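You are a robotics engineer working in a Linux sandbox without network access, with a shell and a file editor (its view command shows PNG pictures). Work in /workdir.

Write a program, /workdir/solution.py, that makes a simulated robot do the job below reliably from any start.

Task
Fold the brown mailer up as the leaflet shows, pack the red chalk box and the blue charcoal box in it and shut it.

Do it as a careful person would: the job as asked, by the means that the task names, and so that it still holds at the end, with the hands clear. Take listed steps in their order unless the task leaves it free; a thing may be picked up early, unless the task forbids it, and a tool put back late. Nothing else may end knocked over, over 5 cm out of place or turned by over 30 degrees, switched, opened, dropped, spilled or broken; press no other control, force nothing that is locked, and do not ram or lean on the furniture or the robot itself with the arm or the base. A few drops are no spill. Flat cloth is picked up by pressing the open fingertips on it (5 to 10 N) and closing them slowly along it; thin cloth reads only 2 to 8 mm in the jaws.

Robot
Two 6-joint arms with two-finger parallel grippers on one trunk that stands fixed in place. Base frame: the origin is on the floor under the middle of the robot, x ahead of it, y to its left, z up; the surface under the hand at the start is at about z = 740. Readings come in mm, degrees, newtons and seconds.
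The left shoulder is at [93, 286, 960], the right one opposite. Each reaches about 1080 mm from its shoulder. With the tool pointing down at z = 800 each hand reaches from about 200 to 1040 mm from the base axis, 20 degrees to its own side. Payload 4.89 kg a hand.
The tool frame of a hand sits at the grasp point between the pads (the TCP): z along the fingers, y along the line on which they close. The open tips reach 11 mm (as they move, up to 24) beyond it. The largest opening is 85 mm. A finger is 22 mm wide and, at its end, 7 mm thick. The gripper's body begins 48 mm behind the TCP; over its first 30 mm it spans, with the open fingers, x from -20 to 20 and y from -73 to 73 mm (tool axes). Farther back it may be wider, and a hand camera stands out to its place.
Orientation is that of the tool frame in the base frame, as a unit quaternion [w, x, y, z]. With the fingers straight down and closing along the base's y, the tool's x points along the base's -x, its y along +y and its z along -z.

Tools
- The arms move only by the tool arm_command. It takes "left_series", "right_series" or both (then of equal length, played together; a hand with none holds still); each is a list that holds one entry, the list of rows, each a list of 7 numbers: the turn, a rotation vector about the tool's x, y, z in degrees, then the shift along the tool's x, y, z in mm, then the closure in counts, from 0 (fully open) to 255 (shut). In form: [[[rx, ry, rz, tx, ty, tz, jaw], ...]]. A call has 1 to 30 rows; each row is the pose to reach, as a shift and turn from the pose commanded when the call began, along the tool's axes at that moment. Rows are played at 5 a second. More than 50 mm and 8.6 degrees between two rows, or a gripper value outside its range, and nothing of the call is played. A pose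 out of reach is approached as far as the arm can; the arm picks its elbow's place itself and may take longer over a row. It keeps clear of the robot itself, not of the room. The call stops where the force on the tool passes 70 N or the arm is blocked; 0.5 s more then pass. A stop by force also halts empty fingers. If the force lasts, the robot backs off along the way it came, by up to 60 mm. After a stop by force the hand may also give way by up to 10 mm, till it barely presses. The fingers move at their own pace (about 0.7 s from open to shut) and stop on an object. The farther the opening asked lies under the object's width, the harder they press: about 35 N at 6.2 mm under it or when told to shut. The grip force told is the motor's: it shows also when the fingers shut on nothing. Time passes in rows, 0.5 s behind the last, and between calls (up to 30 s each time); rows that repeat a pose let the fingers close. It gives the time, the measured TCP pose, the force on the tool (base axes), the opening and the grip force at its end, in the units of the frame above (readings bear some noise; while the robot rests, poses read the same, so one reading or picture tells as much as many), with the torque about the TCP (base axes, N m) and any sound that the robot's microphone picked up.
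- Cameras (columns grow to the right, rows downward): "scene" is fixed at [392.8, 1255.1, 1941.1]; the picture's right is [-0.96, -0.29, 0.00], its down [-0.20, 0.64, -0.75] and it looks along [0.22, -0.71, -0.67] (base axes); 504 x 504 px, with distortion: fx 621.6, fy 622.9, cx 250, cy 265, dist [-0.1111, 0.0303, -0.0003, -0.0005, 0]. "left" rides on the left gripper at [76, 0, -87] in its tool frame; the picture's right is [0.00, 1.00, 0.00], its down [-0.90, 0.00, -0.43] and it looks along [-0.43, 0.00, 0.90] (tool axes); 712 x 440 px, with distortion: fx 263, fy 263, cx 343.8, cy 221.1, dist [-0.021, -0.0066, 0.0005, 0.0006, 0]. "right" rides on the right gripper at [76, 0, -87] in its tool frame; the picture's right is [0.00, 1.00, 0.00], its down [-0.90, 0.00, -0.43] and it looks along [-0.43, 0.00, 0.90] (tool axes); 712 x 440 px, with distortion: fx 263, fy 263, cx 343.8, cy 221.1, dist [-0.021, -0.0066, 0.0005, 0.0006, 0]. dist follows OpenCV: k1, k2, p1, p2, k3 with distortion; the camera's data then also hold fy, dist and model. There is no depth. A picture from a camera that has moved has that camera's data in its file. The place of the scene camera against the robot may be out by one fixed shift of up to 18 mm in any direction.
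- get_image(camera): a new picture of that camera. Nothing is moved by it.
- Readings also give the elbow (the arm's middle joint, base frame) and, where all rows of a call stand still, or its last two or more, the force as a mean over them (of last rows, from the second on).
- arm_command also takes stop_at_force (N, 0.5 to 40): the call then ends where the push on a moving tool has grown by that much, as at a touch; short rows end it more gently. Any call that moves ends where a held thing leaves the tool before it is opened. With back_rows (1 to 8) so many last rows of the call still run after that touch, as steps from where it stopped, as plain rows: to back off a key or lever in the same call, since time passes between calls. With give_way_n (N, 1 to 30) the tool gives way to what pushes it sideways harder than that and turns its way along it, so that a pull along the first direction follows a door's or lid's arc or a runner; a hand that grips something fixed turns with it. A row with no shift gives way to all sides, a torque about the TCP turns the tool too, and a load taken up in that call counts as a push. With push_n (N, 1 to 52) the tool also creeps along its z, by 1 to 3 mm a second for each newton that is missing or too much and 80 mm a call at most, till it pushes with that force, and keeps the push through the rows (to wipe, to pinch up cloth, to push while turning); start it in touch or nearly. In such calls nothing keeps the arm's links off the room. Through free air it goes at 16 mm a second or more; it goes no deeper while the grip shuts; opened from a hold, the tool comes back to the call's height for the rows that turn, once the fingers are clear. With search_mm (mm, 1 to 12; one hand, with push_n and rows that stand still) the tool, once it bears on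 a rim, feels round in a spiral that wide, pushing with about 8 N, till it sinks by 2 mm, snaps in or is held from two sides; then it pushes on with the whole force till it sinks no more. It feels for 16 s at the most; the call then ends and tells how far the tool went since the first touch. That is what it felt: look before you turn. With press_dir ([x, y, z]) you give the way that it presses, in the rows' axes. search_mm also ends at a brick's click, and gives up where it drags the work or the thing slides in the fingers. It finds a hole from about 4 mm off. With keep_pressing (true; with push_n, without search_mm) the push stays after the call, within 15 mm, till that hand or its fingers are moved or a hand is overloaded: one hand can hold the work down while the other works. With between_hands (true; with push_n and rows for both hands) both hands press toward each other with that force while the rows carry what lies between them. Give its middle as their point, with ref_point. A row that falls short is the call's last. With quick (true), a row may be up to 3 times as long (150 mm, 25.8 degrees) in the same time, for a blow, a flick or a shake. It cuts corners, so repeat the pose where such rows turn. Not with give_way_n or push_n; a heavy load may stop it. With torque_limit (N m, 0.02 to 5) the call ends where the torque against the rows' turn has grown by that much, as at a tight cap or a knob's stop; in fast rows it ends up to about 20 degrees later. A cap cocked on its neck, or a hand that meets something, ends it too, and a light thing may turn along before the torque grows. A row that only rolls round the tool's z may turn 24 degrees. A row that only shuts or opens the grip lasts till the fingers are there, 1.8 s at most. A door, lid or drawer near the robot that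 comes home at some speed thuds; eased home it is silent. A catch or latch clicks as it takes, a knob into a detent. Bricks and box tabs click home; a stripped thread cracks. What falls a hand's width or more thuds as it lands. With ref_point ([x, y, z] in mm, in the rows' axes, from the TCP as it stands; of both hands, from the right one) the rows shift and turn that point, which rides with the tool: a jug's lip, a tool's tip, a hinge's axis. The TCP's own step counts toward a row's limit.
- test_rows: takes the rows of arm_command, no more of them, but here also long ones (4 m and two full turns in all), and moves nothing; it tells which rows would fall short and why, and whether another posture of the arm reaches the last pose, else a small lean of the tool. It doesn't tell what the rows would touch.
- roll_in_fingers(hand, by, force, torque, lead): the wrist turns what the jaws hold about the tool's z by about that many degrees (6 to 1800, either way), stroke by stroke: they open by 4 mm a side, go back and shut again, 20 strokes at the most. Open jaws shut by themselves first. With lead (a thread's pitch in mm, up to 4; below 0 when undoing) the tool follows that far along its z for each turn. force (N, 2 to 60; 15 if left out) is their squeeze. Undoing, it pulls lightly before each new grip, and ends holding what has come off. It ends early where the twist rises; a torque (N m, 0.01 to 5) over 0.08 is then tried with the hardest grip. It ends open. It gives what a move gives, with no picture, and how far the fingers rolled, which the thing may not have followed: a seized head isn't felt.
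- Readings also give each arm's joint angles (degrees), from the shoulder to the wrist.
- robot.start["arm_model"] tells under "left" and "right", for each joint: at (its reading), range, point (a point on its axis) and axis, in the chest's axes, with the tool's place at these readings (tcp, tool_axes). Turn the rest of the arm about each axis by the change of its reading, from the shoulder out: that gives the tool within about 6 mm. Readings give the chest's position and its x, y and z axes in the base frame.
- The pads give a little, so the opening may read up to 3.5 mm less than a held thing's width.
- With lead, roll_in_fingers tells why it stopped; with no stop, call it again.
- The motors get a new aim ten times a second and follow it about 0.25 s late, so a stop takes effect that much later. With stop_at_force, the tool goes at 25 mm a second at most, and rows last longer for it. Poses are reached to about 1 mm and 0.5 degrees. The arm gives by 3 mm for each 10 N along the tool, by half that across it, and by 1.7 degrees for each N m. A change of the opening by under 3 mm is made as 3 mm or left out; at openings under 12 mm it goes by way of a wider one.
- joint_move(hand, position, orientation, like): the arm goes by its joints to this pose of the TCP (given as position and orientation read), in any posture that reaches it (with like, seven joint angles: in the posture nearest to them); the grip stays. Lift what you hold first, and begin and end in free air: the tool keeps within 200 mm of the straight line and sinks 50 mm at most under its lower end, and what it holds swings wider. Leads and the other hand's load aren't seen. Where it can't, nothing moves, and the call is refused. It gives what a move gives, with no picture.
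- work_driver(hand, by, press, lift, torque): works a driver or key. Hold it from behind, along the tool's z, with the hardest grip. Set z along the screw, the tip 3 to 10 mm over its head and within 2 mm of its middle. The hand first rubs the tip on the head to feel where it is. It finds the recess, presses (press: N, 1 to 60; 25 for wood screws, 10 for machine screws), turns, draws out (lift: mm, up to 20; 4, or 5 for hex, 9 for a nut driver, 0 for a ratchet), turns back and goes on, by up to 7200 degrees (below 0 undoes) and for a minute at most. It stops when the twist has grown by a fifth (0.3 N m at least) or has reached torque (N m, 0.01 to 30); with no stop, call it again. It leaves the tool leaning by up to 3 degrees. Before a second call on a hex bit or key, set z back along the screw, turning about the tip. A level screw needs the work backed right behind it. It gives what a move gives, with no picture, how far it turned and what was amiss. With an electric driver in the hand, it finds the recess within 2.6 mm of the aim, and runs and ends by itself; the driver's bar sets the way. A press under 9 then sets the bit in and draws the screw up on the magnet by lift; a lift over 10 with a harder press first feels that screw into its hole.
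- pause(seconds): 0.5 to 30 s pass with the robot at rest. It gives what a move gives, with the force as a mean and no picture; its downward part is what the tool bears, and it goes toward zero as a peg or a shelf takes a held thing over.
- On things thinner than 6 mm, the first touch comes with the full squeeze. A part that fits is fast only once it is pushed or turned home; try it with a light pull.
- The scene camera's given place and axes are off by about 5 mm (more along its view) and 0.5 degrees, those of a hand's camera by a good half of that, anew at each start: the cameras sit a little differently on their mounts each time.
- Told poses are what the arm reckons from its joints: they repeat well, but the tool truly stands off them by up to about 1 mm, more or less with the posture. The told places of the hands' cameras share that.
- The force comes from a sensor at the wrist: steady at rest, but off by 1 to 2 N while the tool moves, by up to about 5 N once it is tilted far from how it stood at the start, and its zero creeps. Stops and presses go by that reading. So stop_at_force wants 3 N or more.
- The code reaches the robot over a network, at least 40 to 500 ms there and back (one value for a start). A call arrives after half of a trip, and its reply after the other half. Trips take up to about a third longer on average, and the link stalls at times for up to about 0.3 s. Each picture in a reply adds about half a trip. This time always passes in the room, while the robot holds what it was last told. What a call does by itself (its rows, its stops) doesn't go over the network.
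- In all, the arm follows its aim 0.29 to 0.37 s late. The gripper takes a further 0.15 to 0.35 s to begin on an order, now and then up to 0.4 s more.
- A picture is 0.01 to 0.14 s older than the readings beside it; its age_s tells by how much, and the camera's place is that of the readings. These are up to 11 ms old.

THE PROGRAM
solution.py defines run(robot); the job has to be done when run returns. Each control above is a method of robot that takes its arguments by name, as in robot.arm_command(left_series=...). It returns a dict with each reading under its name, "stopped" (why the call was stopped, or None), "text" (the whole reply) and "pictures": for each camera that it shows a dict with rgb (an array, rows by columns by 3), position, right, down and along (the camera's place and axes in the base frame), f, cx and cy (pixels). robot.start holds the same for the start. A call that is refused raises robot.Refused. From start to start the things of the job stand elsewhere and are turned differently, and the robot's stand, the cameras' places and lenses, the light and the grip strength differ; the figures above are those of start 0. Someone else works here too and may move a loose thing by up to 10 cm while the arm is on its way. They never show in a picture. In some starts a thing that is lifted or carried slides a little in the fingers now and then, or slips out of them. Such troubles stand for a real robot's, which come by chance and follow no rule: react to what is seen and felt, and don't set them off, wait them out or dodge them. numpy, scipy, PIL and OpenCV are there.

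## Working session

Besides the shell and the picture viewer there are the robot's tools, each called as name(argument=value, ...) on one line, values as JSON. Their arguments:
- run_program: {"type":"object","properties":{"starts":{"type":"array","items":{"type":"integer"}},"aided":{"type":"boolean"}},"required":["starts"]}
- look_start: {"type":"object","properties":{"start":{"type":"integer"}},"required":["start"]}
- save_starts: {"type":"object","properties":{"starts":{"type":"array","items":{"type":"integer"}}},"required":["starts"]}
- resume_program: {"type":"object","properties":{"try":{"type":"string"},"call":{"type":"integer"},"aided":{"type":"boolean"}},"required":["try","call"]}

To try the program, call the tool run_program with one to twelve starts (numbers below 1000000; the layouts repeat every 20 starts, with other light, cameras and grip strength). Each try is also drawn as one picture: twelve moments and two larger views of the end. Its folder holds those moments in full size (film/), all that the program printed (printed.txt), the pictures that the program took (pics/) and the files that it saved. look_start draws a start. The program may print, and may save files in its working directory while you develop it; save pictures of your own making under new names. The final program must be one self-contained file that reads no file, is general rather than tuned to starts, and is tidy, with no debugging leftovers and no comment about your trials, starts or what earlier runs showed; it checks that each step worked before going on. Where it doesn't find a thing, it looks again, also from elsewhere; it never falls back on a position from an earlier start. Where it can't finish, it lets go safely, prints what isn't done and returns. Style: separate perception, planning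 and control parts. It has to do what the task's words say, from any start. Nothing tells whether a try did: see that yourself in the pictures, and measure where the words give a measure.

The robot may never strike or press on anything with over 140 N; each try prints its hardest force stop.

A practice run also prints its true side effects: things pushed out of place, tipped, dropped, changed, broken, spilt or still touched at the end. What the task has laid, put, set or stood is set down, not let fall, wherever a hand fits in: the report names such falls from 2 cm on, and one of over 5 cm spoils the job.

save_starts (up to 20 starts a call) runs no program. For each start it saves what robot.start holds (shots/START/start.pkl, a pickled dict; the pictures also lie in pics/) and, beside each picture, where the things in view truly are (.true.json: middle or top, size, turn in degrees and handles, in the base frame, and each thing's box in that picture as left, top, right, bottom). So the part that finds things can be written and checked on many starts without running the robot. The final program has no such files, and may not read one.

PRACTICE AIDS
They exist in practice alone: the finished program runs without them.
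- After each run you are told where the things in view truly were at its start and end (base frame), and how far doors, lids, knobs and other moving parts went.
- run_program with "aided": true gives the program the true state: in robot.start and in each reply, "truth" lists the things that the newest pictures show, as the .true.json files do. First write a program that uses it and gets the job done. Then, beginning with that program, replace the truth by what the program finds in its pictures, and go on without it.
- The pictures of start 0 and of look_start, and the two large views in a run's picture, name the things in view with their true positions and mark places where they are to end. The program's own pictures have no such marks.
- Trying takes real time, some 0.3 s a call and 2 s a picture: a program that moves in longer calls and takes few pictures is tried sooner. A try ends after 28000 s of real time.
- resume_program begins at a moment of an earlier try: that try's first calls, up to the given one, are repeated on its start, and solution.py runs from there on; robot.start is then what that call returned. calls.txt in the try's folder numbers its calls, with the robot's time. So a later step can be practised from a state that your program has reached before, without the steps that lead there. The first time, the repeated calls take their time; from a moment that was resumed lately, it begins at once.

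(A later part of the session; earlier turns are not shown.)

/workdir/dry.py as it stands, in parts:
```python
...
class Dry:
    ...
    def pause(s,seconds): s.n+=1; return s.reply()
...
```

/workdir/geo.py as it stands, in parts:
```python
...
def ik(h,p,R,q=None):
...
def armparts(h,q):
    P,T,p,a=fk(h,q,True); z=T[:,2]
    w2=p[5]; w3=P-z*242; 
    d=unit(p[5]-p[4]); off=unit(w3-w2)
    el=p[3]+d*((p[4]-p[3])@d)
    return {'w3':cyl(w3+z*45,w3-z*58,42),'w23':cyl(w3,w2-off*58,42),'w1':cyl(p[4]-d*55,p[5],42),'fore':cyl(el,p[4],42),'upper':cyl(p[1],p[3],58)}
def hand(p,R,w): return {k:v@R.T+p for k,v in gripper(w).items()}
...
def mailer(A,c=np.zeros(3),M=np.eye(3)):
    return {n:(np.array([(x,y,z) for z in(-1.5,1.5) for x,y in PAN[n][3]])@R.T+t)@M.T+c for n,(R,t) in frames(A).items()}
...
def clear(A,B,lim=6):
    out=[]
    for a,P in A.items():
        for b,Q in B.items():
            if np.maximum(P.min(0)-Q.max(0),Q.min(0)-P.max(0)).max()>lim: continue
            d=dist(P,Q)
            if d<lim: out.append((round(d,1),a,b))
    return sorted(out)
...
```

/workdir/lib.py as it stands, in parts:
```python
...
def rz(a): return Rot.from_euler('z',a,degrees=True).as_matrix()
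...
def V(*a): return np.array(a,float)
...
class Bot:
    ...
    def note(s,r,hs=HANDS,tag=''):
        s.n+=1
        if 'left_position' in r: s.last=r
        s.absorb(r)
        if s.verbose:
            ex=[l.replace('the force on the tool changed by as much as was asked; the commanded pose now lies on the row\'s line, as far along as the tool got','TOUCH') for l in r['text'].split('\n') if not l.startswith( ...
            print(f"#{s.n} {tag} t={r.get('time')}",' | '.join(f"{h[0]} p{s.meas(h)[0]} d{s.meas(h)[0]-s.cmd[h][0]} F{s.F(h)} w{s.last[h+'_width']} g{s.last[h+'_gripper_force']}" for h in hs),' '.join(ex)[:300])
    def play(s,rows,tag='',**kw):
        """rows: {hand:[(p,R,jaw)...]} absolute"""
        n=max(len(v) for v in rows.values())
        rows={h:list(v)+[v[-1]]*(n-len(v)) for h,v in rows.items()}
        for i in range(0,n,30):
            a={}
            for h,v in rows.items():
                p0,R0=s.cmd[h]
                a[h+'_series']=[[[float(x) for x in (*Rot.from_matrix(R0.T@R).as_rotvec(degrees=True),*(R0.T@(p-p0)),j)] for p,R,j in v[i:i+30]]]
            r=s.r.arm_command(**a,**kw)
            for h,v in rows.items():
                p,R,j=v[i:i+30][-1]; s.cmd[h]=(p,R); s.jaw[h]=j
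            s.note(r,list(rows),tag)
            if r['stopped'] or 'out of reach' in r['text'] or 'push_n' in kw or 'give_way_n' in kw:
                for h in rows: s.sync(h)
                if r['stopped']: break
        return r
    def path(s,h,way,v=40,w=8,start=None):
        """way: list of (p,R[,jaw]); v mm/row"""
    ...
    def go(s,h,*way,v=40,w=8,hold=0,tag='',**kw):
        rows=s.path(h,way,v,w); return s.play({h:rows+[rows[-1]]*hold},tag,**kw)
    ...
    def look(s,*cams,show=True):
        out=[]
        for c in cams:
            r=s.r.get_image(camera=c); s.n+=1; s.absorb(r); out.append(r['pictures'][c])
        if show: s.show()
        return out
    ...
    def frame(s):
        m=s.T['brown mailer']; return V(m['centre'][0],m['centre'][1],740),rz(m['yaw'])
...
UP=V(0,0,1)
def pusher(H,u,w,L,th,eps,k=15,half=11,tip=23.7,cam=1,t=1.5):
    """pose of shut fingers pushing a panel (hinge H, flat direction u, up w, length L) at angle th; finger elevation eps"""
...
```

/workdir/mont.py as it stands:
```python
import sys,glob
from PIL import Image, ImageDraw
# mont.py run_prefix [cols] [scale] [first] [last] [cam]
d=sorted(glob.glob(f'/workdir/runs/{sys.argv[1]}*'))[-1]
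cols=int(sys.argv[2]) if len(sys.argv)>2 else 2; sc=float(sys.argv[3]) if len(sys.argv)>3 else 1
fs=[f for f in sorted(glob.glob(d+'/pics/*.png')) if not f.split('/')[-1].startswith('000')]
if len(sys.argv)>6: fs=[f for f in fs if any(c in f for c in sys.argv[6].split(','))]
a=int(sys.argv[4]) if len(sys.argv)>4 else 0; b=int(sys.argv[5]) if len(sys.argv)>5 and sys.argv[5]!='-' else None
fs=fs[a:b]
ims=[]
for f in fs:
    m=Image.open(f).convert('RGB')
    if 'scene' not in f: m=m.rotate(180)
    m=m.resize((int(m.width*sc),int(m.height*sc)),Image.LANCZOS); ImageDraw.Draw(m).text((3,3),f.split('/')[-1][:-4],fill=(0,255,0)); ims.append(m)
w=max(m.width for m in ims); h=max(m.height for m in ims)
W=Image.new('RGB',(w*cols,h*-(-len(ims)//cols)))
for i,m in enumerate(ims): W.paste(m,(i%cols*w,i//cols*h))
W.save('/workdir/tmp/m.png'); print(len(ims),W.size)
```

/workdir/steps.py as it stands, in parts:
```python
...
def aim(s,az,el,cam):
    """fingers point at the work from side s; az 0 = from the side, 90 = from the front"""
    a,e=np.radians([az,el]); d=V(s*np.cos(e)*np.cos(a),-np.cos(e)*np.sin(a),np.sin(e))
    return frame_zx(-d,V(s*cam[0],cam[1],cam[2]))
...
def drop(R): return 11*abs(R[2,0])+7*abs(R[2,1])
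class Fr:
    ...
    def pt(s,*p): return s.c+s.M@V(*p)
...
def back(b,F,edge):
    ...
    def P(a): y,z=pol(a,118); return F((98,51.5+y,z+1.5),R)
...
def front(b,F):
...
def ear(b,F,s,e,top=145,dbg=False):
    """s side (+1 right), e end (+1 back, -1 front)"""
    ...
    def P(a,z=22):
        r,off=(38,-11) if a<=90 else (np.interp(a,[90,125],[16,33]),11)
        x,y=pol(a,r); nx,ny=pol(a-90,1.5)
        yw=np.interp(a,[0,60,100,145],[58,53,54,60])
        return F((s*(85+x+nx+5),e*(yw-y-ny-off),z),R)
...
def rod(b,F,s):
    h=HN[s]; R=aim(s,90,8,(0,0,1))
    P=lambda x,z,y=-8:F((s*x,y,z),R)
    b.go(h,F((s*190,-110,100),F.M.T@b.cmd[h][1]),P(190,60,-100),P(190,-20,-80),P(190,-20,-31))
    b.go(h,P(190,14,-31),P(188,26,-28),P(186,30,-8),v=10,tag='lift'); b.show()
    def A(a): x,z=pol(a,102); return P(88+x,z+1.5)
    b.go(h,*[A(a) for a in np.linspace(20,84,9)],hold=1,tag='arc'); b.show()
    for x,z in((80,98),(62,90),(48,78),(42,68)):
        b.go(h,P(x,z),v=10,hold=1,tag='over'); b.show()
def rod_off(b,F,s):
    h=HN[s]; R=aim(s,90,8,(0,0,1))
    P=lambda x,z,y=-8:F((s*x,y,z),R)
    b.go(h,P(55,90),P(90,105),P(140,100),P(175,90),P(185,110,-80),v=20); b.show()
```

```bash
cd /workdir && cut -c1-330 runs/013_start9/printed.txt | head -8; python - <<'E'
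from geo import *
from steps import *
F=Fr(V(612,0,740),rz(-90))
for az in (90,75,60,45):
  for el in (8,20):
    R=aim(1,az,el,(0,0,1)); q=None; print(az,el)
    for tip in((190,-80,60),(190,-31,-20),(160,-8,75),(90,-8,103),(42,-8,68)):
        p,Rw,_=F(tip,R); q,e=ik('right',p,Rw,q); print('   ',tip,q.round(),round(e))
E
```

```text
   truth [613.0, 16.0, 741.0] -89.0 0 b.wal=65 f.wal=68 l.bac_ear=-1 l.fro_ear=-1 lid=1 r.bac_ear=74 r.lid_win=10
#2  t=100.8 r p[ 500.5 -184.1  830.3] d[-61.3  -9.2 107. ] F[-2.   1.8 -2.7] w0.0 g28.0 right hand out of reach, approached as far as the arm can: row 14 (row 14: joint 4 at its end (1 is at the shoulder); short by 2.0 mm and 4.0 degrees)
#3 lift t=101.9 r p[ 502.6 -184.5  830.3] d[-82.2 -14.   57. ] F[-1.3  1.7 -2.4] w0.0 g28.5 right hand out of reach, approached as far as the arm can: row 1 (row 1: joint 4 at its end (1 is at the shoulder); short by 8.0 mm and 7.0 degrees)
   truth [613.0, 16.0, 741.0] -89.0 0 b.wal=65 f.wal=68 l.bac_ear=-1 l.fro_ear=-1 lid=1 r.bac_ear=74 r.fro_ear=74 r.lid_win=10
#4 arc t=103.0 r p[ 504.7 -185.1  829.9] d[ -78.5 -101.9  -16.3] F[-1.6  2.4 -2.8] w0.0 g28.2 right hand out of reach, approached as far as the arm can: row 1 (row 1: joint 4 at its end (1 is at the shoulder); short by 8.0 mm and 7.0 degrees)
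   truth [613.0, 16.0, 741.0] -89.0 0 b.wal=65 f.wal=68 l.bac_ear=-1 l.fro_ear=-1 lid=1 r.bac_ear=74 r.fro_ear=74 r.lid_win=10?
#5 over t=104.0 r p[ 506.6 -182.9  830.6] d[ -76.3 -118.4  -10.7] F[-2.1  1.4 -2.2] w0.0 g28.3 right hand out of reach, approached as far as the arm can: row 1 (row 1: joint 4 at its end (1 is at the shoulder); short by 7.0 mm and 4.0 degrees)
   truth [613.0, 16.0, 741.0] -89.0 0 b.wal=65 f.wal=68 l.bac_ear=-1 l.fro_ear=-1 lid=1 r.bac_ear=74 r.fro_ear=74 r.lid_win=10?
90 8
    (190, -80, 60) [ 22.  70.   0. 131. 273. 111. 175.] 86
    (190, -31, -20) [ 19.  80.   0. 117. 273. 108. 175.] 64
    (160, -8, 75) [ 22.  64.   0. 121. 267. 112. 175.] 43
    (90, -8, 103) [ 32.  60.   0. 116. 257. 121. 175.] 52
    (42, -8, 68) [ 37.  66.   0. 108. 253. 126. 175.] 57
90 20
    (190, -80, 60) [ 21.  60.   0. 137. 266. 110. 175.] 66
    (190, -31, -20) [ 18.  72.   0. 125. 265. 107. 175.] 60
    (160, -8, 75) [ 22.  55.   0. 127. 251. 110. 175.] 66
    (90, -8, 103) [ 31.  51.   0. 122. 239. 119. 175.] 86
    (42, -8, 68) [ 36.  57.   0. 114. 236. 123. 175.] 99
75 8
    (190, -80, 60) [  6.  75.   0. 137. 273.  81. 175.] 142
    (190, -31, -20) [  5.  83.   0. 122. 273.  80. 175.] 91
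    (160, -8, 75) [ 11.  65.   0. 126. 273.  86. 175.] 23
    (90, -8, 103) [ 22.  60.   0. 122. 264.  97. 175.] 31
    (42, -8, 68) [ 29.  65.   0. 114. 261. 103. 175.] 36
75 20
    (190, -80, 60) [  7.  63.   0. 142. 273.  83. 175.] 15
    (190, -31, -20) [  6.  73.   0. 128. 272.  82. 175.] 10
    (160, -8, 75) [ 11.  55.   0. 132. 257.  86. 175.] 19
    (90, -8, 103) [ 22.  50.   0. 127. 247.  96. 175.] 38
    (42, -8, 68) [ 28.  56.   0. 120. 246. 102. 175.] 50
60 8
    (190, -80, 60) [ -9.  76.   0. 138. 273.  52. 174.] 131
    (190, -31, -20) [ -7.  83.   0. 122. 273.  53. 174.] 77
    (160, -8, 75) [ -1.  66.   0. 128. 273.  59. 175.] 6
    (90, -8, 103) [ 11.  60.   0. 125. 267.  71. 175.] 12
    (42, -8, 68) [ 18.  65.   0. 118. 265.  79. 175.] 18
60 20
    (190, -80, 60) [ -7.  64.   0. 144. 273.  56. 166.] 1
    (190, -31, -20) [ -6.  74.   0. 130. 269.  57. 166.] 0
    (160, -8, 75) [  0.  55.   0. 133. 256.  62. 169.] 0
    (90, -8, 103) [ 12.  50.   0. 130. 249.  73. 174.] 0
    (42, -8, 68) [ 19.  56.   0. 123. 249.  79. 175.] 6
45 8
    (190, -80, 60) [-19.  72.   0. 135. 273.  27. 164.] 38
    (190, -31, -20) [-16.  81.   0. 120. 273.  30. 166.] 8
    (160, -8, 75) [-10.  65.   0. 125. 266.  36. 169.] 0
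    (90, -8, 103) [  2.  60.   0. 124. 263.  47. 173.] 0
    (42, -8, 68) [  9.  65.   0. 118. 263.  54. 174.] 0
45 20
    (190, -80, 60) [-16.  61.   0. 144. 257.  35. 148.] 0
    (190, -31, -20) [-14.  71.   0. 129. 256.  37. 151.] 0
    (160, -8, 75) [ -8.  54.   0. 132. 245.  41. 156.] 0
    (90, -8, 103) [  3.  49.   0. 129. 243.  51. 163.] 0
    (42, -8, 68) [ 10.  56.   0. 124. 245.  57. 167.] 0
```

```bash
cd /workdir
python - <<'E'
s=open('steps.py').read()
s=s.replace("R=aim(s,90,8,(0,0,1))","R=aim(s,55,22,(0,0,-1))")
s=s.replace("P(190,60,-100),P(190,-20,-80),P(190,-20,-31))","P(185,60,-90),P(185,-24,-70),P(180,-24,-32))")
s=s.replace("b.go(h,P(190,14,-31),P(188,26,-28),P(186,30,-8),v=10,tag='lift')","b.go(h,P(180,14,-32),P(180,26,-28),P(183,32,-8),v=10,tag='lift')")
open('steps.py','w').write(s)
s=open('lib.py').read()
s=s.replace("            s.note(r,list(rows),tag)\n","            s.note(r,list(rows),tag)\n            if 'out of reach' in r['text']: raise RuntimeError('reach')\n")
open('lib.py','w').write(s)
E
cat > dryrun.py <<'E'
import sys,importlib
from dry import *
import lib
lib.Bot.show=lambda s:None
_i=lib.Bot.__init__
def init(s,r): _i(s,r); s.verbose=False
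lib.Bot.__init__=init
_p=lib.Bot.play
m=importlib.import_module(sys.argv[1])
for e in (sys.argv[2:] or [592,650]):
    e=float(e); print('edge',e); m.run(Dry(e,(e+20,0)))
E
cat > whole.py <<'E'
from steps import *
def run(robot):
    b=Bot(robot); F=Fr(*b.frame())
    back(b,F,0); front(b,F); print('ears',b.n)
    b.go('right',F((200,-100,120),aim(1,0,45,(0,-1,0))))
    ear(b,F,1,-1); ear(b,F,1,1); print('rod',b.n)
    rod(b,F,1); rod_off(b,F,1)
E
time python dryrun.py whole
```

```text
edge 592.0
ears 17
rod 24
  !! call 25 {'right limit': (16, 5, array([ -9.,  75.,   0., 135., 271.,  50., -20.]))}
edge 650.0
ears 17
rod 24
real	0m2.797s
user	0m2.939s
sys	0m0.036s
```

```bash
cd /workdir && sed -i 's/aim(s,55,22,/aim(s,50,25,/' steps.py && python dryrun.py whole
```

```text
edge 592.0
ears 17
rod 24
edge 650.0
ears 17
rod 24
```

resume_program(try="012_start9", call=39, aided=true)

```text
start 9: the program ran to its end; ended at 118 s after 13 calls; force stops 0; side effects: order mailer is still touched; picture: runs/014_start9/film.png
truly, at the start (base frame, mm): brown mailer middle [739.0, 25.0, 741.0], turned -99.0 degrees; red chalk box middle [809.0, -238.0, 748.0], turned -54.0 degrees; brown mailer inside top [743.0, 24.0, 743.0], turned -99.0 degrees; blue charcoal box middle [843.0, 353.0, 748.0], turned 155.0 degrees; brown mailer right inner wall middle [710.0, -154.0, 741.0], turned to -0.0 degrees (shut 90.0, open 0.0); brown mailer right front ear middle [644.0, -69.0, 741.0], turned to -0.0 degrees (shut 90.0, open 0.0); brown mailer right wall top middle [715.0, -123.0, 741.0], turned to -0.0 degrees (shut 90.0, open 0.0); brown mailer left front ear middle [677.0, 143.0, 741.0], turned to -0.0 degrees (shut 90.0, open 0.0); brown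 mailer left inner wall middle [767.0, 204.0, 741.0], turned to -0.0 degrees (shut 90.0, open 0.0); brown mailer right outer wall middle [720.0, -91.0, 741.0], turned to -0.0 degrees (shut 90.0, open 0.0); brown mailer left wall top middle [762.0, 173.0, 741.0], turned to -0.0 degrees (shut 90.0, open 0.0); brown mailer left outer wall middle [757.0, 141.0, 741.0], turned to -0.0 degrees (shut 90.0, open 0.0); brown mailer right back ear middle [800.0, -94.0, 741.0], turned to 0.0 degrees (shut 90.0, open 0.0); brown mailer front wall middle [659.0, 37.0, 741.0], turned to 0.0 degrees (shut 90.0, open 0.0); brown mailer left back ear middle [833.0, 118.0, 741.0], turned to 0.0 degrees (shut 90.0, open 0.0)
truly, at the end (base frame, mm): brown mailer middle [615.0, 16.0, 741.0], turned -88.0 degrees; red chalk box middle [809.0, -238.0, 748.0], turned -54.0 degrees; brown mailer inside top [619.0, 16.0, 743.0], turned -88.0 degrees; blue charcoal box middle [843.0, 353.0, 748.0], turned 155.0 degrees; brown mailer back wall middle [681.0, 18.0, 767.0], turned to 61.0 degrees (shut 90.0, open 0.0); brown mailer left back ear middle [676.0, 125.0, 765.0], turned to -1.1 degrees (shut 90.0, open 0.0); brown mailer left outer wall middle [611.0, 133.0, 742.0], turned to 0.0 degrees (shut 90.0, open 0.0); brown mailer front wall middle [551.0, 13.0, 767.0], turned to 62.2 degrees (shut 90.0, open 0.0); brown mailer left front ear middle [547.0, 120.0, 766.0], turned to -0.8 degrees (shut 90.0, open 0.0); brown mailer left wall top middle [610.0, 165.0, 742.0], turned to 0.0 degrees (shut 90.0, open 0.0); brown mailer lid middle [719.0, 20.0, 836.0], turned to 0.7 degrees (shut 90.0, open 0.0); brown mailer left lid wing middle [715.0, 118.0, 837.0], turned to 0.1 degrees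 (shut 90.0, open 0.0); brown mailer right inner wall middle [620.0, -103.0, 825.0], turned to 4.4 degrees (shut 90.0, open 0.0); brown mailer left inner wall middle [608.0, 197.0, 742.0], turned to 0.0 degrees (shut 90.0, open 0.0); brown mailer right back ear middle [665.0, -74.0, 776.0], turned to 73.6 degrees (shut 90.0, open 0.0); brown mailer right wall top middle [620.0, -105.0, 793.0], turned to 33.3 degrees (shut 90.0, open 0.0)
truly, parts that move: brown mailer right inner wall turns from 90 (shut) to 0 (open) degrees: -0 at the start, -0 to 16.7 on the way, 4.4 at the end; brown mailer right front ear turns from 90 (shut) to 0 (open) degrees: -0 at the start, -0 to 120.6 on the way, 120.1 at the end; brown mailer right wall top turns from 90 (shut) to 0 (open) degrees: -0 at the start, -0 to 66.6 on the way, 33.3 at the end; brown mailer left front ear turns from 90 (shut) to 0 (open) degrees: -0 at the start, -0.8 to -0 on the way, -0.8 at the end; brown mailer left inner wall turns from 90 (shut) to 0 (open) degrees: -0 at the start, -0 to -0 on the way, 0 at the end; brown mailer right outer wall turns from 90 (shut) to 0 (open) degrees: -0 at the start, -0 to 102.1 on the way, 102 at the end; brown mailer left wall top turns from 90 (shut) to 0 (open) degrees: -0 at the start, -0 to -0 on the way, 0 at the end; brown mailer left outer wall turns from 90 (shut) to 0 (open) degrees: -0 at the start, -0 to -0 on the way, 0 at the end
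   truth [613.0, 16.0, 741.0] -89.0 0 b.wal=65 f.wal=68 l.bac_ear=-1 l.fro_ear=-1 lid=1 r.bac_ear=74 r.lid_win=10
#2  t=101.6 r p[ 568.5 -178.7  726.9] d[ 0.6 -0.1  0.9] F[-1.3  1.4 -3.1] w0.0 g28.0 
#3 lift t=104.2 r p[ 591.7 -181.4  782.5] d[-0.3 -0.2  0.5] F[-3.5  0.2 -3. ] w0.0 g28.1 
   truth [615.0, 16.0, 741.0] -88.0 0 b.wal=65 f.wal=68 l.bac_ear=-1 l.fro_ear=-1 lid=1 r.bac_ear=74 r.fro_ear=74 r.inn_wal=7 r.lid_win=10 r.out_wal=20 r.wal_top=9
#4 arc t=107.1 r p[591.1 -96.1 852.7] d[ 0.6  0.8 -0.3] F[-1.   0.3 -3.1] w0.0 g27.8 
   truth [615.0, 16.0, 741.0] -88.0 0 b.wal=65 f.wal=67 l.bac_ear=-1 l.fro_ear=-1 lid=1 r.bac_ear=86 r.fro_ear=86 r.inn_wal=6 r.lid_win=10? r.out_wal=84 r.wal_top=7
#5 over t=108.6 r p[590.6 -77.8 848.6] d[0.4 0.4 0.6] F[-0.6 -0.1 -1.1] w0.0 g28.2 
   truth [615.0, 16.0, 741.0] -88.0 0 b.wal=65 f.wal=67 l.bac_ear=-1 l.fro_ear=-1 lid=1 r.bac_ear=95 r.fro_ear=96 r.inn_wal=8 r.lid_win=10? r.out_wal=93 r.wal_top=10
#6 over t=110.2 r p[590.3 -60.  840.5] d[0.4 0.2 0.5] F[-2.7 -1.3 -0.8] w0.0 g28.1 
   truth [615.0, 16.0, 741.0] -88.0 0 b.wal=64 f.wal=66 l.bac_ear=-1 l.fro_ear=-1 lid=1 r.bac_ear=114 r.fro_ear=116 r.inn_wal=12 r.lid_win=10? r.out_wal=100 r.wal_top=22
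#7 over t=111.6 r p[590.3 -46.4 828.4] d[ 0.7 -0.2  0.4] F[-0.2 -0.2 -0.7] w0.0 g27.9 
   truth [615.0, 16.0, 741.0] -88.0 0 b.wal=62 f.wal=64 l.bac_ear=-1 l.fro_ear=-1 lid=1 r.bac_ear=119 r.fro_ear=121 r.inn_wal=12 r.lid_win=10? r.out_wal=102 r.wal_top=52
#8 over t=113.1 r p[589.9 -40.6 818.8] d[ 0.4 -0.4  0.8] F[-1.1 -0.3  1.2] w0.0 g24.9 
   truth [615.0, 16.0, 741.0] -88.0 0 b.wal=61 f.wal=63 l.bac_ear=-1 l.fro_ear=-1 lid=1 r.bac_ear=119 r.fro_ear=120 r.inn_wal=17 r.lid_win=10? r.out_wal=102 r.wal_top=66
   truth [615.0, 16.0, 741.0] -88.0 0 b.wal=61 f.wal=63 l.bac_ear=-1 l.fro_ear=-1 lid=1 r.bac_ear=120 r.fro_ear=120 r.inn_wal=17 r.lid_win=10? r.out_wal=102 r.wal_top=67
#11  t=117.3 r p[ 521.1 -183.9  860.7] d[1.1 0.6 0.7] F[-0.9  1.3 -2.8] w0.0 g28.4 
   truth [615.0, 16.0, 741.0] -88.0 0 b.wal=61 f.wal=62 l.bac_ear=-1 l.fro_ear=-1 lid=1 r.bac_ear=74 r.fro_ear=120 r.inn_wal=4 r.lid_win=10? r.out_wal=102 r.wal_top=33
   truth [615.0, 16.0, 741.0] -88.0 0 b.wal=61 f.wal=62 l.bac_ear=-1 l.fro_ear=-1 lid=1 r.bac_ear=74 r.fro_ear=120? r.inn_wal=4 r.lid_win=10? r.out_wal=102? r.wal_top=33
```

View /workdir/runs/014_start9/film.png

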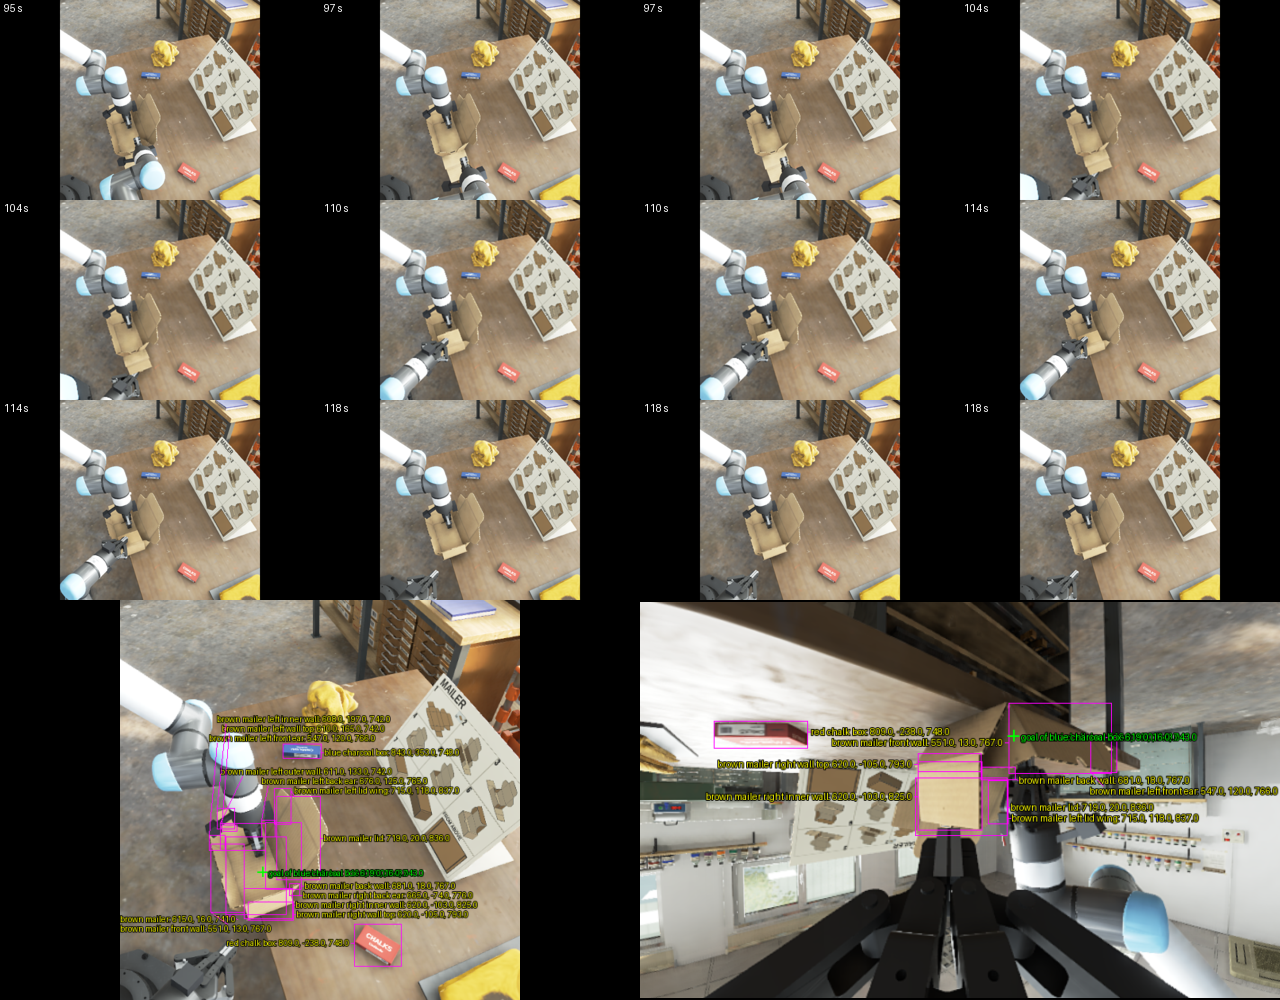

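```bash
cd /workdir && python mont.py 014 2 1 0 - right
```

```text
2 (1424, 440)
```

View /workdir/tmp/m.png

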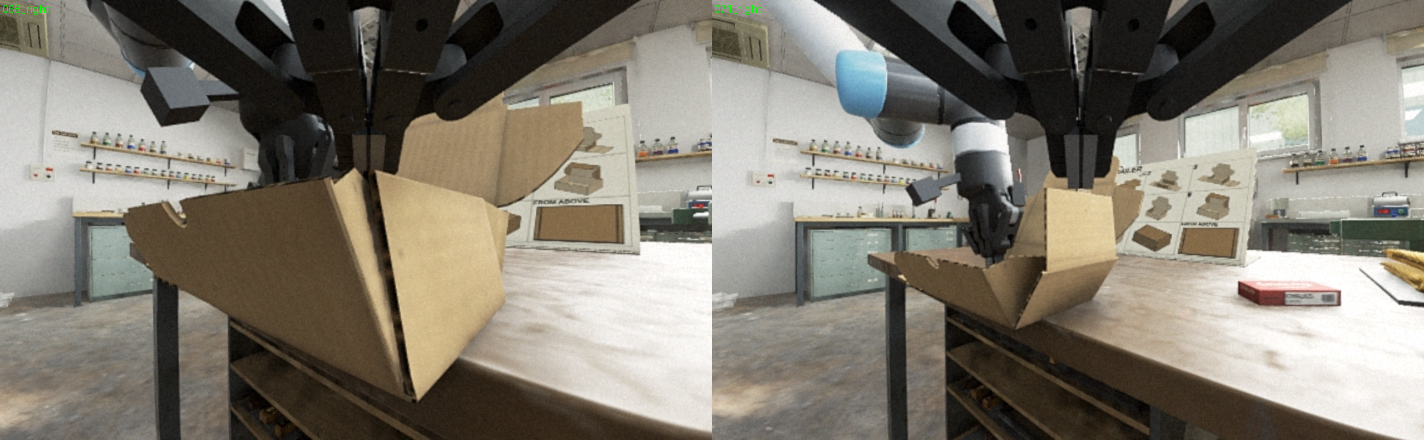

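```bash
cd /workdir
cat > solution.py <<'E'
import sys; sys.path.insert(0,'/workdir')
from steps import *
def run(robot):
    b=Bot(robot); b.look('scene'); b.verbose=False
    F=Fr(*b.frame())
    def rep(t): print(t,b.T['front wall']['now'],b.T['right front ear']['now'],b.F('right'),b.T['brown mailer']['centre'],b.last['stopped'] or '')
    P=lambda th:pusher(F.pt(45,-51.5,1.5),F.M@V(0,-1,0),UP,58,th,45 if th<100 else 45+(th-100)*.6,cam=-1,k=10)
    R=aim(1,0,90,(0,-1,0))
    for y in (-68,-85):
        b.go('right',F((55,-90,110),R),F((55,-30,90),R),F((55,-30,35),R)); 
        b.go('right',F((55,y+11,35),R),v=10,hold=1); rep('out')
        b.go('right',F((55,-30,35),R),F((55,-30,90),R),F((55,-120,90),R),P(25)); rep('rel')
        b.go('right',*[P(t) for t in np.linspace(30,95,9)],hold=1); rep('in')
        b.go('right',*[P(t) for t in np.linspace(90,25,9)],hold=1); rep('rel')
    cur=25
    for th in (135,142,148,55,155,55,162,55,170,55):
        n=int(np.ceil(abs(th-cur)/8))
        b.go('right',*[P(t) for t in np.linspace(cur,th,n+1)[1:]],hold=2); cur=th; rep(th)
        if th==162: b.look('right',show=False)
        if np.linalg.norm(b.F('right'))>35: break
E
```

```text
(no output)
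```

resume_program(try="011_start9", call=25, aided=true)

```text
start 9: the program ran to its end; ended at 131 s after 22 calls; force stops 1, the hardest at 70 N; side effects: order mailer is still touched; picture: runs/015_start9/film.png
truly, at the start (base frame, mm): brown mailer middle [739.0, 25.0, 741.0], turned -99.0 degrees; red chalk box middle [809.0, -238.0, 748.0], turned -54.0 degrees; brown mailer inside top [743.0, 24.0, 743.0], turned -99.0 degrees; blue charcoal box middle [843.0, 353.0, 748.0], turned 155.0 degrees; brown mailer right inner wall middle [710.0, -154.0, 741.0], turned to -0.0 degrees (shut 90.0, open 0.0); brown mailer right front ear middle [644.0, -69.0, 741.0], turned to -0.0 degrees (shut 90.0, open 0.0); brown mailer right wall top middle [715.0, -123.0, 741.0], turned to -0.0 degrees (shut 90.0, open 0.0); brown mailer left front ear middle [677.0, 143.0, 741.0], turned to -0.0 degrees (shut 90.0, open 0.0); brown mailer left inner wall middle [767.0, 204.0, 741.0], turned to -0.0 degrees (shut 90.0, open 0.0); brown mailer right outer wall middle [720.0, -91.0, 741.0], turned to -0.0 degrees (shut 90.0, open 0.0); brown mailer left wall top middle [762.0, 173.0, 741.0], turned to -0.0 degrees (shut 90.0, open 0.0); brown mailer left outer wall middle [757.0, 141.0, 741.0], turned to -0.0 degrees (shut 90.0, open 0.0); brown mailer right back ear middle [800.0, -94.0, 741.0], turned to 0.0 degrees (shut 90.0, open 0.0); brown mailer front wall middle [659.0, 37.0, 741.0], turned to 0.0 degrees (shut 90.0, open 0.0); brown mailer left back ear middle [833.0, 118.0, 741.0], turned to 0.0 degrees (shut 90.0, open 0.0)
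truly, at the end (base frame, mm): brown mailer middle [619.0, 15.0, 741.0], turned -87.0 degrees; red chalk box middle [809.0, -238.0, 748.0], turned -54.0 degrees; brown mailer inside top [623.0, 16.0, 743.0], turned -87.0 degrees; blue charcoal box middle [843.0, 353.0, 748.0], turned 155.0 degrees; brown mailer back wall middle [680.0, 19.0, 769.0], turned to 71.0 degrees (shut 90.0, open 0.0); brown mailer left back ear middle [674.0, 126.0, 767.0], turned to -1.0 degrees (shut 90.0, open 0.0); brown mailer front wall middle [566.0, 12.0, 770.0], turned to 87.6 degrees (shut 90.0, open 0.0); brown mailer left outer wall middle [612.0, 133.0, 742.0], turned to 0.0 degrees (shut 90.0, open 0.0); brown mailer right front ear middle [562.0, -93.0, 769.0], turned to -25.6 degrees (shut 90.0, open 0.0); brown mailer left front ear middle [551.0, 117.0, 769.0], turned to -25.6 degrees (shut 90.0, open 0.0); brown mailer left wall top middle [610.0, 165.0, 742.0], turned to 0.0 degrees (shut 90.0, open 0.0); brown mailer lid middle [704.0, 20.0, 844.0], turned to 1.2 degrees (shut 90.0, open 0.0); brown mailer left lid wing middle [699.0, 118.0, 844.0], turned to 0.1 degrees (shut 90.0, open 0.0); brown mailer left inner wall middle [609.0, 196.0, 742.0], turned to 0.0 degrees (shut 90.0, open 0.0); brown mailer right outer wall middle [625.0, -102.0, 742.0], turned to 0.1 degrees (shut 90.0, open 0.0); brown mailer right back ear middle [685.0, -89.0, 767.0], turned to -1.0 degrees (shut 90.0, open 0.0)
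truly, parts that move: brown mailer right inner wall turns from 90 (shut) to 0 (open) degrees: -0 at the start, -0 to -0 on the way, -0 at the end; brown mailer right front ear turns from 90 (shut) to 0 (open) degrees: -0 at the start, -53 to -0 on the way, -25.6 at the end; brown mailer right wall top turns from 90 (shut) to 0 (open) degrees: -0 at the start, -0 to -0 on the way, 0 at the end; brown mailer left front ear turns from 90 (shut) to 0 (open) degrees: -0 at the start, -53 to -0 on the way, -25.6 at the end; brown mailer left inner wall turns from 90 (shut) to 0 (open) degrees: -0 at the start, -0 to -0 on the way, 0 at the end; brown mailer right outer wall turns from 90 (shut) to 0 (open) degrees: -0 at the start, -0 to 0.2 on the way, 0.1 at the end; brown mailer left wall top turns from 90 (shut) to 0 (open) degrees: -0 at the start, -0 to -0 on the way, 0 at the end; brown mailer left outer wall turns from 90 (shut) to 0 (open) degrees: -0 at the start, -0 to -0 on the way, 0 at the end
   truth [613.0, 16.0, 741.0] -89.0 0 b.wal=72 f.wal=73 l.bac_ear=-1 l.fro_ear=-1 lid=1 r.bac_ear=-1 r.fro_ear=-1
out 61.7 -0.8 [ 1.5 -0.3 -0.1] [613.0, 16.0, 741.0] 
rel 61.7 -0.8 [ 0.2  1.4 -2. ] [613.0, 16.0, 741.0] 
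in 94.9 -0.8 [-1.3  0.7 -1.3] [613.0, 16.0, 741.0] 
rel 72.8 -0.8 [ 0.3  1.5 -1. ] [613.0, 16.0, 741.0] 
out 43.9 -0.8 [1.5 0.5 0. ] [613.0, 16.0, 741.0] 
rel 56.2 -0.8 [ 0.2  1.3 -2.2] [613.0, 16.0, 741.0] 
in 94.9 -0.8 [-1.1  2.2 -2.1] [613.0, 16.0, 741.0] 
rel 72.8 -0.8 [ 0.6  0.9 -2. ] [613.0, 16.0, 741.0] 
135 133.4 -0.8 [-0.8  1.3  0.3] [613.0, 16.0, 741.0] 
142 138.3 -7.0 [-4.4  0.7  3.2] [613.0, 16.0, 741.0] 
148 143.1 -17.8 [-7.  -1.6  6.8] [614.0, 16.0, 741.0] 
55 80.1 -4.8 [ 0.9  1.1 -1.4] [614.0, 16.0, 741.0] 
155 146.7 -27.2 [-6.9  0.2  9.8] [614.0, 16.0, 741.0] 
55 83.2 -10.1 [ 1.1  1.4 -1.7] [615.0, 16.0, 741.0] 
162 152.4 -47.0 [-6.9 -1.7 11.4] [615.0, 16.0, 741.0] 
55 87.4 -25.6 [ 0.8  1.5 -1.9] [615.0, 16.0, 741.0] 
170 148.5 -41.3 [-0.6  1.8  4.3] [616.0, 16.0, 741.0] stopped in row 16 (left hand): the force on the tool passed its limit at 70 N (the readings are from after the stop); the commanded pose is now the measured one
55 87.6 -25.6 [ 0.3  1.2 -1.7] [619.0, 15.0, 741.0]
```

```bash
cd /workdir
cat > solution.py <<'E'
import sys; sys.path.insert(0,'/workdir')
from steps import *
def run(robot):
    b=Bot(robot); b.look('scene'); b.verbose=False
    F=Fr(*b.frame())
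    def rep(t): print(t,b.T['front wall']['now'],b.T['right front ear']['now'],b.F('right'),b.T['brown mailer']['centre'],b.last['stopped'] or '')
    P=lambda th:pusher(F.pt(45,-51.5,1.5),F.M@V(0,-1,0),UP,58,th,45 if th<100 else 45+(th-100)*.6,cam=-1,k=10)
    b.go('right',P(55))
    for th,t in ((120,10),(134,0),(134,0),(134,0),(134,5),(134,10),(134,30),(134,30)):
        b.go('right',*[P(t) for t in np.linspace(60,th,11)],hold=1)
        if t: b.note(robot.pause(seconds=t))
        rep(f'{th} {t}')
        b.go('right',*[P(t) for t in np.linspace(th,55,11)],hold=1); rep('   rel')
    b.note(robot.pause(seconds=30)); rep('30s later')
E
```

```text
(no output)
```

resume_program(try="011_start9", call=25, aided=true)

```text
start 9: the program ran to its end; ended at 241 s after 24 calls; force stops 0; side effects: order mailer is still touched; picture: runs/016_start9/film.png
truly, at the start (base frame, mm): brown mailer middle [739.0, 25.0, 741.0], turned -99.0 degrees; red chalk box middle [809.0, -238.0, 748.0], turned -54.0 degrees; brown mailer inside top [743.0, 24.0, 743.0], turned -99.0 degrees; blue charcoal box middle [843.0, 353.0, 748.0], turned 155.0 degrees; brown mailer right inner wall middle [710.0, -154.0, 741.0], turned to -0.0 degrees (shut 90.0, open 0.0); brown mailer right front ear middle [644.0, -69.0, 741.0], turned to -0.0 degrees (shut 90.0, open 0.0); brown mailer right wall top middle [715.0, -123.0, 741.0], turned to -0.0 degrees (shut 90.0, open 0.0); brown mailer left front ear middle [677.0, 143.0, 741.0], turned to -0.0 degrees (shut 90.0, open 0.0); brown mailer left inner wall middle [767.0, 204.0, 741.0], turned to -0.0 degrees (shut 90.0, open 0.0); brown mailer right outer wall middle [720.0, -91.0, 741.0], turned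 to -0.0 degrees (shut 90.0, open 0.0); brown mailer left wall top middle [762.0, 173.0, 741.0], turned to -0.0 degrees (shut 90.0, open 0.0); brown mailer left outer wall middle [757.0, 141.0, 741.0], turned to -0.0 degrees (shut 90.0, open 0.0); brown mailer right back ear middle [800.0, -94.0, 741.0], turned to 0.0 degrees (shut 90.0, open 0.0); brown mailer front wall middle [659.0, 37.0, 741.0], turned to 0.0 degrees (shut 90.0, open 0.0); brown mailer left back ear middle [833.0, 118.0, 741.0], turned to 0.0 degrees (shut 90.0, open 0.0)
truly, at the end (base frame, mm): brown mailer middle [614.0, 16.0, 741.0], turned -89.0 degrees; red chalk box middle [809.0, -238.0, 748.0], turned -54.0 degrees; brown mailer inside top [618.0, 16.0, 743.0], turned -89.0 degrees; blue charcoal box middle [843.0, 353.0, 748.0], turned 155.0 degrees; brown mailer back wall middle [675.0, 17.0, 769.0], turned to 71.6 degrees (shut 90.0, open 0.0); brown mailer front wall middle [555.0, 15.0, 769.0], turned to 74.5 degrees (shut 90.0, open 0.0); brown mailer left back ear middle [673.0, 124.0, 768.0], turned to -1.0 degrees (shut 90.0, open 0.0); brown mailer left outer wall middle [613.0, 133.0, 741.0], turned to 0.0 degrees (shut 90.0, open 0.0); brown mailer right front ear middle [557.0, -93.0, 768.0], turned to -0.7 degrees (shut 90.0, open 0.0); brown mailer left front ear middle [554.0, 122.0, 768.0], turned to -0.7 degrees (shut 90.0, open 0.0); brown mailer left wall top middle [612.0, 165.0, 742.0], turned to 0.0 degrees (shut 90.0, open 0.0); brown mailer lid middle [699.0, 17.0, 844.0], turned to 1.2 degrees (shut 90.0, open 0.0); brown mailer left lid wing middle [698.0, 115.0, 845.0], turned to 0.1 degrees (shut 90.0, open 0.0); brown mailer left inner wall middle [612.0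, 197.0, 742.0], turned to 0.0 degrees (shut 90.0, open 0.0); brown mailer right outer wall middle [616.0, -102.0, 742.0], turned to 0.0 degrees (shut 90.0, open 0.0); brown mailer right wall top middle [617.0, -134.0, 742.0], turned to 0.0 degrees (shut 90.0, open 0.0)
truly, parts that move: brown mailer right inner wall turns from 90 (shut) to 0 (open) degrees: -0 at the start, -0 to -0 on the way, -0 at the end; brown mailer right front ear turns from 90 (shut) to 0 (open) degrees: -0 at the start, -0.8 to -0 on the way, -0.7 at the end; brown mailer right wall top turns from 90 (shut) to 0 (open) degrees: -0 at the start, -0 to -0 on the way, 0 at the end; brown mailer left front ear turns from 90 (shut) to 0 (open) degrees: -0 at the start, -0.8 to -0 on the way, -0.7 at the end; brown mailer left inner wall turns from 90 (shut) to 0 (open) degrees: -0 at the start, -0 to -0 on the way, 0 at the end; brown mailer right outer wall turns from 90 (shut) to 0 (open) degrees: -0 at the start, -0 to 0.1 on the way, 0 at the end; brown mailer left wall top turns from 90 (shut) to 0 (open) degrees: -0 at the start, -0 to -0 on the way, 0 at the end; brown mailer left outer wall turns from 90 (shut) to 0 (open) degrees: -0 at the start, -0 to -0 on the way, 0 at the end
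   truth [613.0, 16.0, 741.0] -89.0 0 b.wal=72 f.wal=73 l.bac_ear=-1 l.fro_ear=-1 lid=1 r.bac_ear=-1 r.fro_ear=-1
120 10 119.1 -0.8 [-0.9  0.3  0.1] [613.0, 16.0, 741.0] 
   rel 72.8 -0.8 [ 0.5  1.2 -1.4] [613.0, 16.0, 741.0] 
134 0 132.3 -0.8 [-3.2  0.  -0.9] [613.0, 16.0, 741.0] 
   rel 73.5 -0.8 [ 0.9  0.7 -1. ] [613.0, 16.0, 741.0] 
134 0 132.2 -0.8 [-2.5  0.  -0.1] [613.0, 16.0, 741.0] 
   rel 73.9 -0.8 [ 0.5  1.8 -1.5] [613.0, 16.0, 741.0] 
134 0 132.2 -0.8 [-1.8  1.1 -1. ] [613.0, 16.0, 741.0] 
   rel 74.2 -0.8 [ 1.   1.1 -1.5] [613.0, 16.0, 741.0] 
134 5 132.0 -0.8 [-0.7  0.4  0.8] [614.0, 16.0, 741.0] 
   rel 74.5 -0.8 [ 0.6  0.6 -2.2] [614.0, 16.0, 741.0] 
134 10 131.9 -0.8 [-1.   0.3  1.2] [614.0, 16.0, 741.0] 
   rel 74.5 -0.8 [ 0.8  1.3 -1.8] [614.0, 16.0, 741.0] 
134 30 131.6 -0.7 [-0.8  0.5  0.1] [614.0, 16.0, 741.0] 
   rel 74.5 -0.7 [ 0.5  1.8 -1.9] [614.0, 16.0, 741.0] 
134 30 131.2 -0.7 [-1.2  1.3  0.1] [614.0, 16.0, 741.0] 
   rel 74.5 -0.7 [ 0.3  1.2 -2.5] [614.0, 16.0, 741.0] 
30s later 74.5 -0.7 [ 0.2  1.  -2.7] [614.0, 16.0, 741.0]
```

```bash
cd /workdir
cat > tmp/hs.py <<'E'
import sys; sys.path.insert(0,'/workdir')
from geo import *
from steps import *
F=Fr(V(612,0,740),rz(-90))
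def G(h,tip,R,w=0,arm=True):
    p,Rw,_=F(tip,R,w); H=hand(p,Rw,w)
    if arm:
        q,e=ik(h,p,Rw); H.update(armparts(h,q))
    return H
def A(w,**k):
    a={'front wall':w,'back wall':w}
    for s in('left','right'):
        for e in('front','back'): a[f'{s} {e} ear']=90
    for p in('outer wall','wall top','inner wall'): a['left '+p]=90
    a.update({n.replace('_',' '):v for n,v in k.items()}); return {n:v for n,v in mailer(a,F.c,F.M).items() if n!='base'}
PL=aim(1,0,90,(0,-1,0))
obs=[A(90,right_outer_wall=90,right_wall_top=90),A(83),G('right',(71,-3,62),PL,57),G('right',(72,-3,35),PL,45),
     G('right',(60,-22,22),aim(1,0,45,(0,-1,0))),G('right',(60,22,22),aim(1,0,45,(0,-1,0))),G('right',(100,-10,45),aim(1,50,25,(0,0,-1)))]
res=[]
for x in(-5,-15,-25):
 for y in(2,12):
  for el in(60,68):
   for az in(0,25):
    for roll in(0,35,55):
     R=aim(-1,az,el,(0,0,-1))@rz(-roll)
     H=G('left',(x,y,3+drop(R)),R)
     c=min((clear(H,o,16) or [(16,'','')])[0] for o in obs)
     res.append((float(c[0]),x,y,el,az,roll,round(float(R[2,1]),2),R[:,0].round(1),c[1:]))
for r in sorted(res,key=lambda r:-r[0])[:14]: print(r)
E
time python tmp/hs.py
```

```text
(1.2, -5, 2, 68, 25, 35, -0.21, array([-0.4, -0.8, -0.3]), ('coupler+', 'left wall top'))
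(0.0, -5, 2, 60, 0, 0, 0.0, array([-0.9,  0. , -0.5]), ('coupler+', 'lid'))
(0.0, -5, 2, 60, 0, 35, -0.29, array([-0.7, -0.6, -0.4]), ('coupler+', 'left inner wall'))
(0.0, -5, 2, 60, 0, 55, -0.41, array([-0.5, -0.8, -0.3]), ('block', 'lid'))
(0.0, -5, 2, 60, 25, 0, -0.0, array([-0.8, -0.4, -0.5]), ('coupler-', 'front wall'))
(0.0, -5, 2, 60, 25, 35, -0.29, array([-0.4, -0.8, -0.4]), ('coupler+', 'left inner wall'))
(0.0, -5, 2, 60, 25, 55, -0.41, array([-0.1, -1. , -0.3]), ('coupler+', 'left front ear'))
(0.0, -5, 2, 68, 0, 0, 0.0, array([-0.9,  0. , -0.4]), ('block', 'coupler+'))
(0.0, -5, 2, 68, 0, 35, -0.21, array([-0.8, -0.6, -0.3]), ('coupler+', 'left lid wing'))
(0.0, -5, 2, 68, 0, 55, -0.31, array([-0.5, -0.8, -0.2]), ('block', 'lid'))
(0.0, -5, 2, 68, 25, 0, -0.0, array([-0.8, -0.4, -0.4]), ('block', 'coupler+'))
(0.0, -5, 2, 68, 25, 55, -0.31, array([-0.1, -1. , -0.2]), ('coupler+', 'left inner wall'))
(0.0, -5, 12, 60, 0, 0, 0.0, array([-0.9,  0. , -0.5]), ('body', 'left lid wing'))
(0.0, -5, 12, 60, 0, 35, -0.29, array([-0.7, -0.6, -0.4]), ('block', 'lid'))
real	0m2.724s
user	0m2.726s
sys	0m0.081s
```

```bash
cd /workdir && cat > tmp/hs2.py <<'E'
exec(open('tmp/hs.py').read().split('PL=aim')[0])
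PL=aim(1,0,90,(0,-1,0))
obs=[A(88,right_outer_wall=90,right_wall_top=90),G('right',(71,-3,62),PL,57),G('right',(72,-3,35),PL,45),
     G('right',(60,-22,22),aim(1,0,45,(0,-1,0))),G('right',(60,22,22),aim(1,0,45,(0,-1,0))),G('right',(100,-10,45),aim(1,50,25,(0,0,-1)))]
def pose(v):
    x,y,lx,ly,roll=v
    return ry(-lx)@rx(ly)@aim(-1,0,90,(0,-1,0))@rz(roll)
def score(v):
    R=pose(v); H=G('left',(v[0],v[1],3+drop(R)),R)
    return min((clear(H,o,16) or [(16,'','')])[0] for o in obs)
rng=np.random.default_rng(0); res=[]
lo=V(-55,3,-5,0,-20); hi=V(0,36,35,40,100)
for i in range(700):
    v=lo+(hi-lo)*rng.random(5) if i<350 else np.clip(sorted(res,key=lambda r:-r[0])[rng.integers(6)][1]+rng.normal(size=5)*V(4,4,3,3,8),lo,hi)
    if abs(pose(v)[2,1])>.22: continue
    c=score(v); res.append((float(c[0]),v,round(float(pose(v)[2,1]),2),c[1:]))
for r in sorted(res,key=lambda r:-r[0])[:10]: print(r)
E
time python tmp/hs2.py
```

```text
(4.0, array([-16.5,  12.8,   9. ,  30.4,  18. ]), 0.01, ('coupler+', 'left wall top'))
(3.6, array([-16.5,   9.5,  11.4,  25.6,  24.3]), -0.01, ('coupler+', 'left inner wall'))
(3.5, array([-14.6,  19.3,  10.6,  30. ,  19.2]), -0.01, ('coupler+', 'left wall top'))
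(3.5, array([-19.7,  13.7,   8.2,  26.6,  20.8]), 0.02, ('block', 'coupler+'))
(3.5, array([-13.3,  20.7,  12.5,  28.6,  23.9]), -0.01, ('coupler+', 'left wall top'))
(3.4, array([-19.7,  20.3,   8.7,  28.6,  22. ]), 0.04, ('block', 'coupler+'))
(3.3, array([-20.7,  25.3,   9.1,  29.4,  23.9]), 0.05, ('coupler+', 'left inner wall'))
(3.2, array([-24.6,  24.9,   7.5,  28. ,  24.9]), 0.08, ('coupler+', 'left inner wall'))
(3.1, array([-20.8,  24.6,  12.7,  24.5,  36.9]), 0.07, ('block', 'coupler+'))
(3.0, array([-19.6,  15.1,   8.3,  27.9,  16.7]), -0.0, ('coupler+', 'left wall top'))
real	0m13.969s
user	0m14.126s
sys	0m0.048s
```

```bash
cd /workdir && sed -e 's/^obs=\[A(88,right_outer_wall=90,right_wall_top=90)/obs=[A(88,right_outer_wall=90,right_wall_top=90,left_outer_wall=0,left_wall_top=0,left_inner_wall=0,left_front_ear=82,left_back_ear=82)/' -e 's/(71,-3,62)/(71,-6,62)/; s/(72,-3,35)/(72,-6,35)/; s/range(700)/range(1100)/' tmp/hs2.py > tmp/hs3.py && python tmp/hs3.py
```

```text
(13.2, array([-31.1,   5.3,  12.9,  11.6,  31. ]), -0.09, ('coupler-', 'coupler+'))
(13.1, array([-25. ,  10.4,  15.5,  14.3,  34.2]), -0.09, ('coupler+', 'left back ear'))
(12.9, array([-20.7,   7.5,  19.7,  15.8,  29.2]), -0.17, ('coupler-', 'coupler+'))
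(12.9, array([-19.2,   6.7,  17. ,  10.5,  38.5]), -0.12, ('block', 'lid'))
(12.8, array([-35.2,   7.2,  10.2,  14.3,  28.7]), -0.04, ('coupler-', 'coupler+'))
(12.7, array([-29.4,   3. ,  14.2,  12.2,  29.6]), -0.11, ('coupler-', 'front wall'))
(12.5, array([-23.1,   9.8,  17.5,  14.4,  34. ]), -0.12, ('coupler+', 'left back ear'))
(12.5, array([-23.9,  10. ,  15.8,  12.9,  38.2]), -0.08, ('coupler+', 'left back ear'))
(12.4, array([-20.2,   3. ,  18.7,   9.3,  37. ]), -0.16, ('coupler+', 'left back ear'))
(12.4, array([-29.5,   3.8,  14.5,   9.8,  34.7]), -0.11, ('coupler+', 'left back ear'))
```

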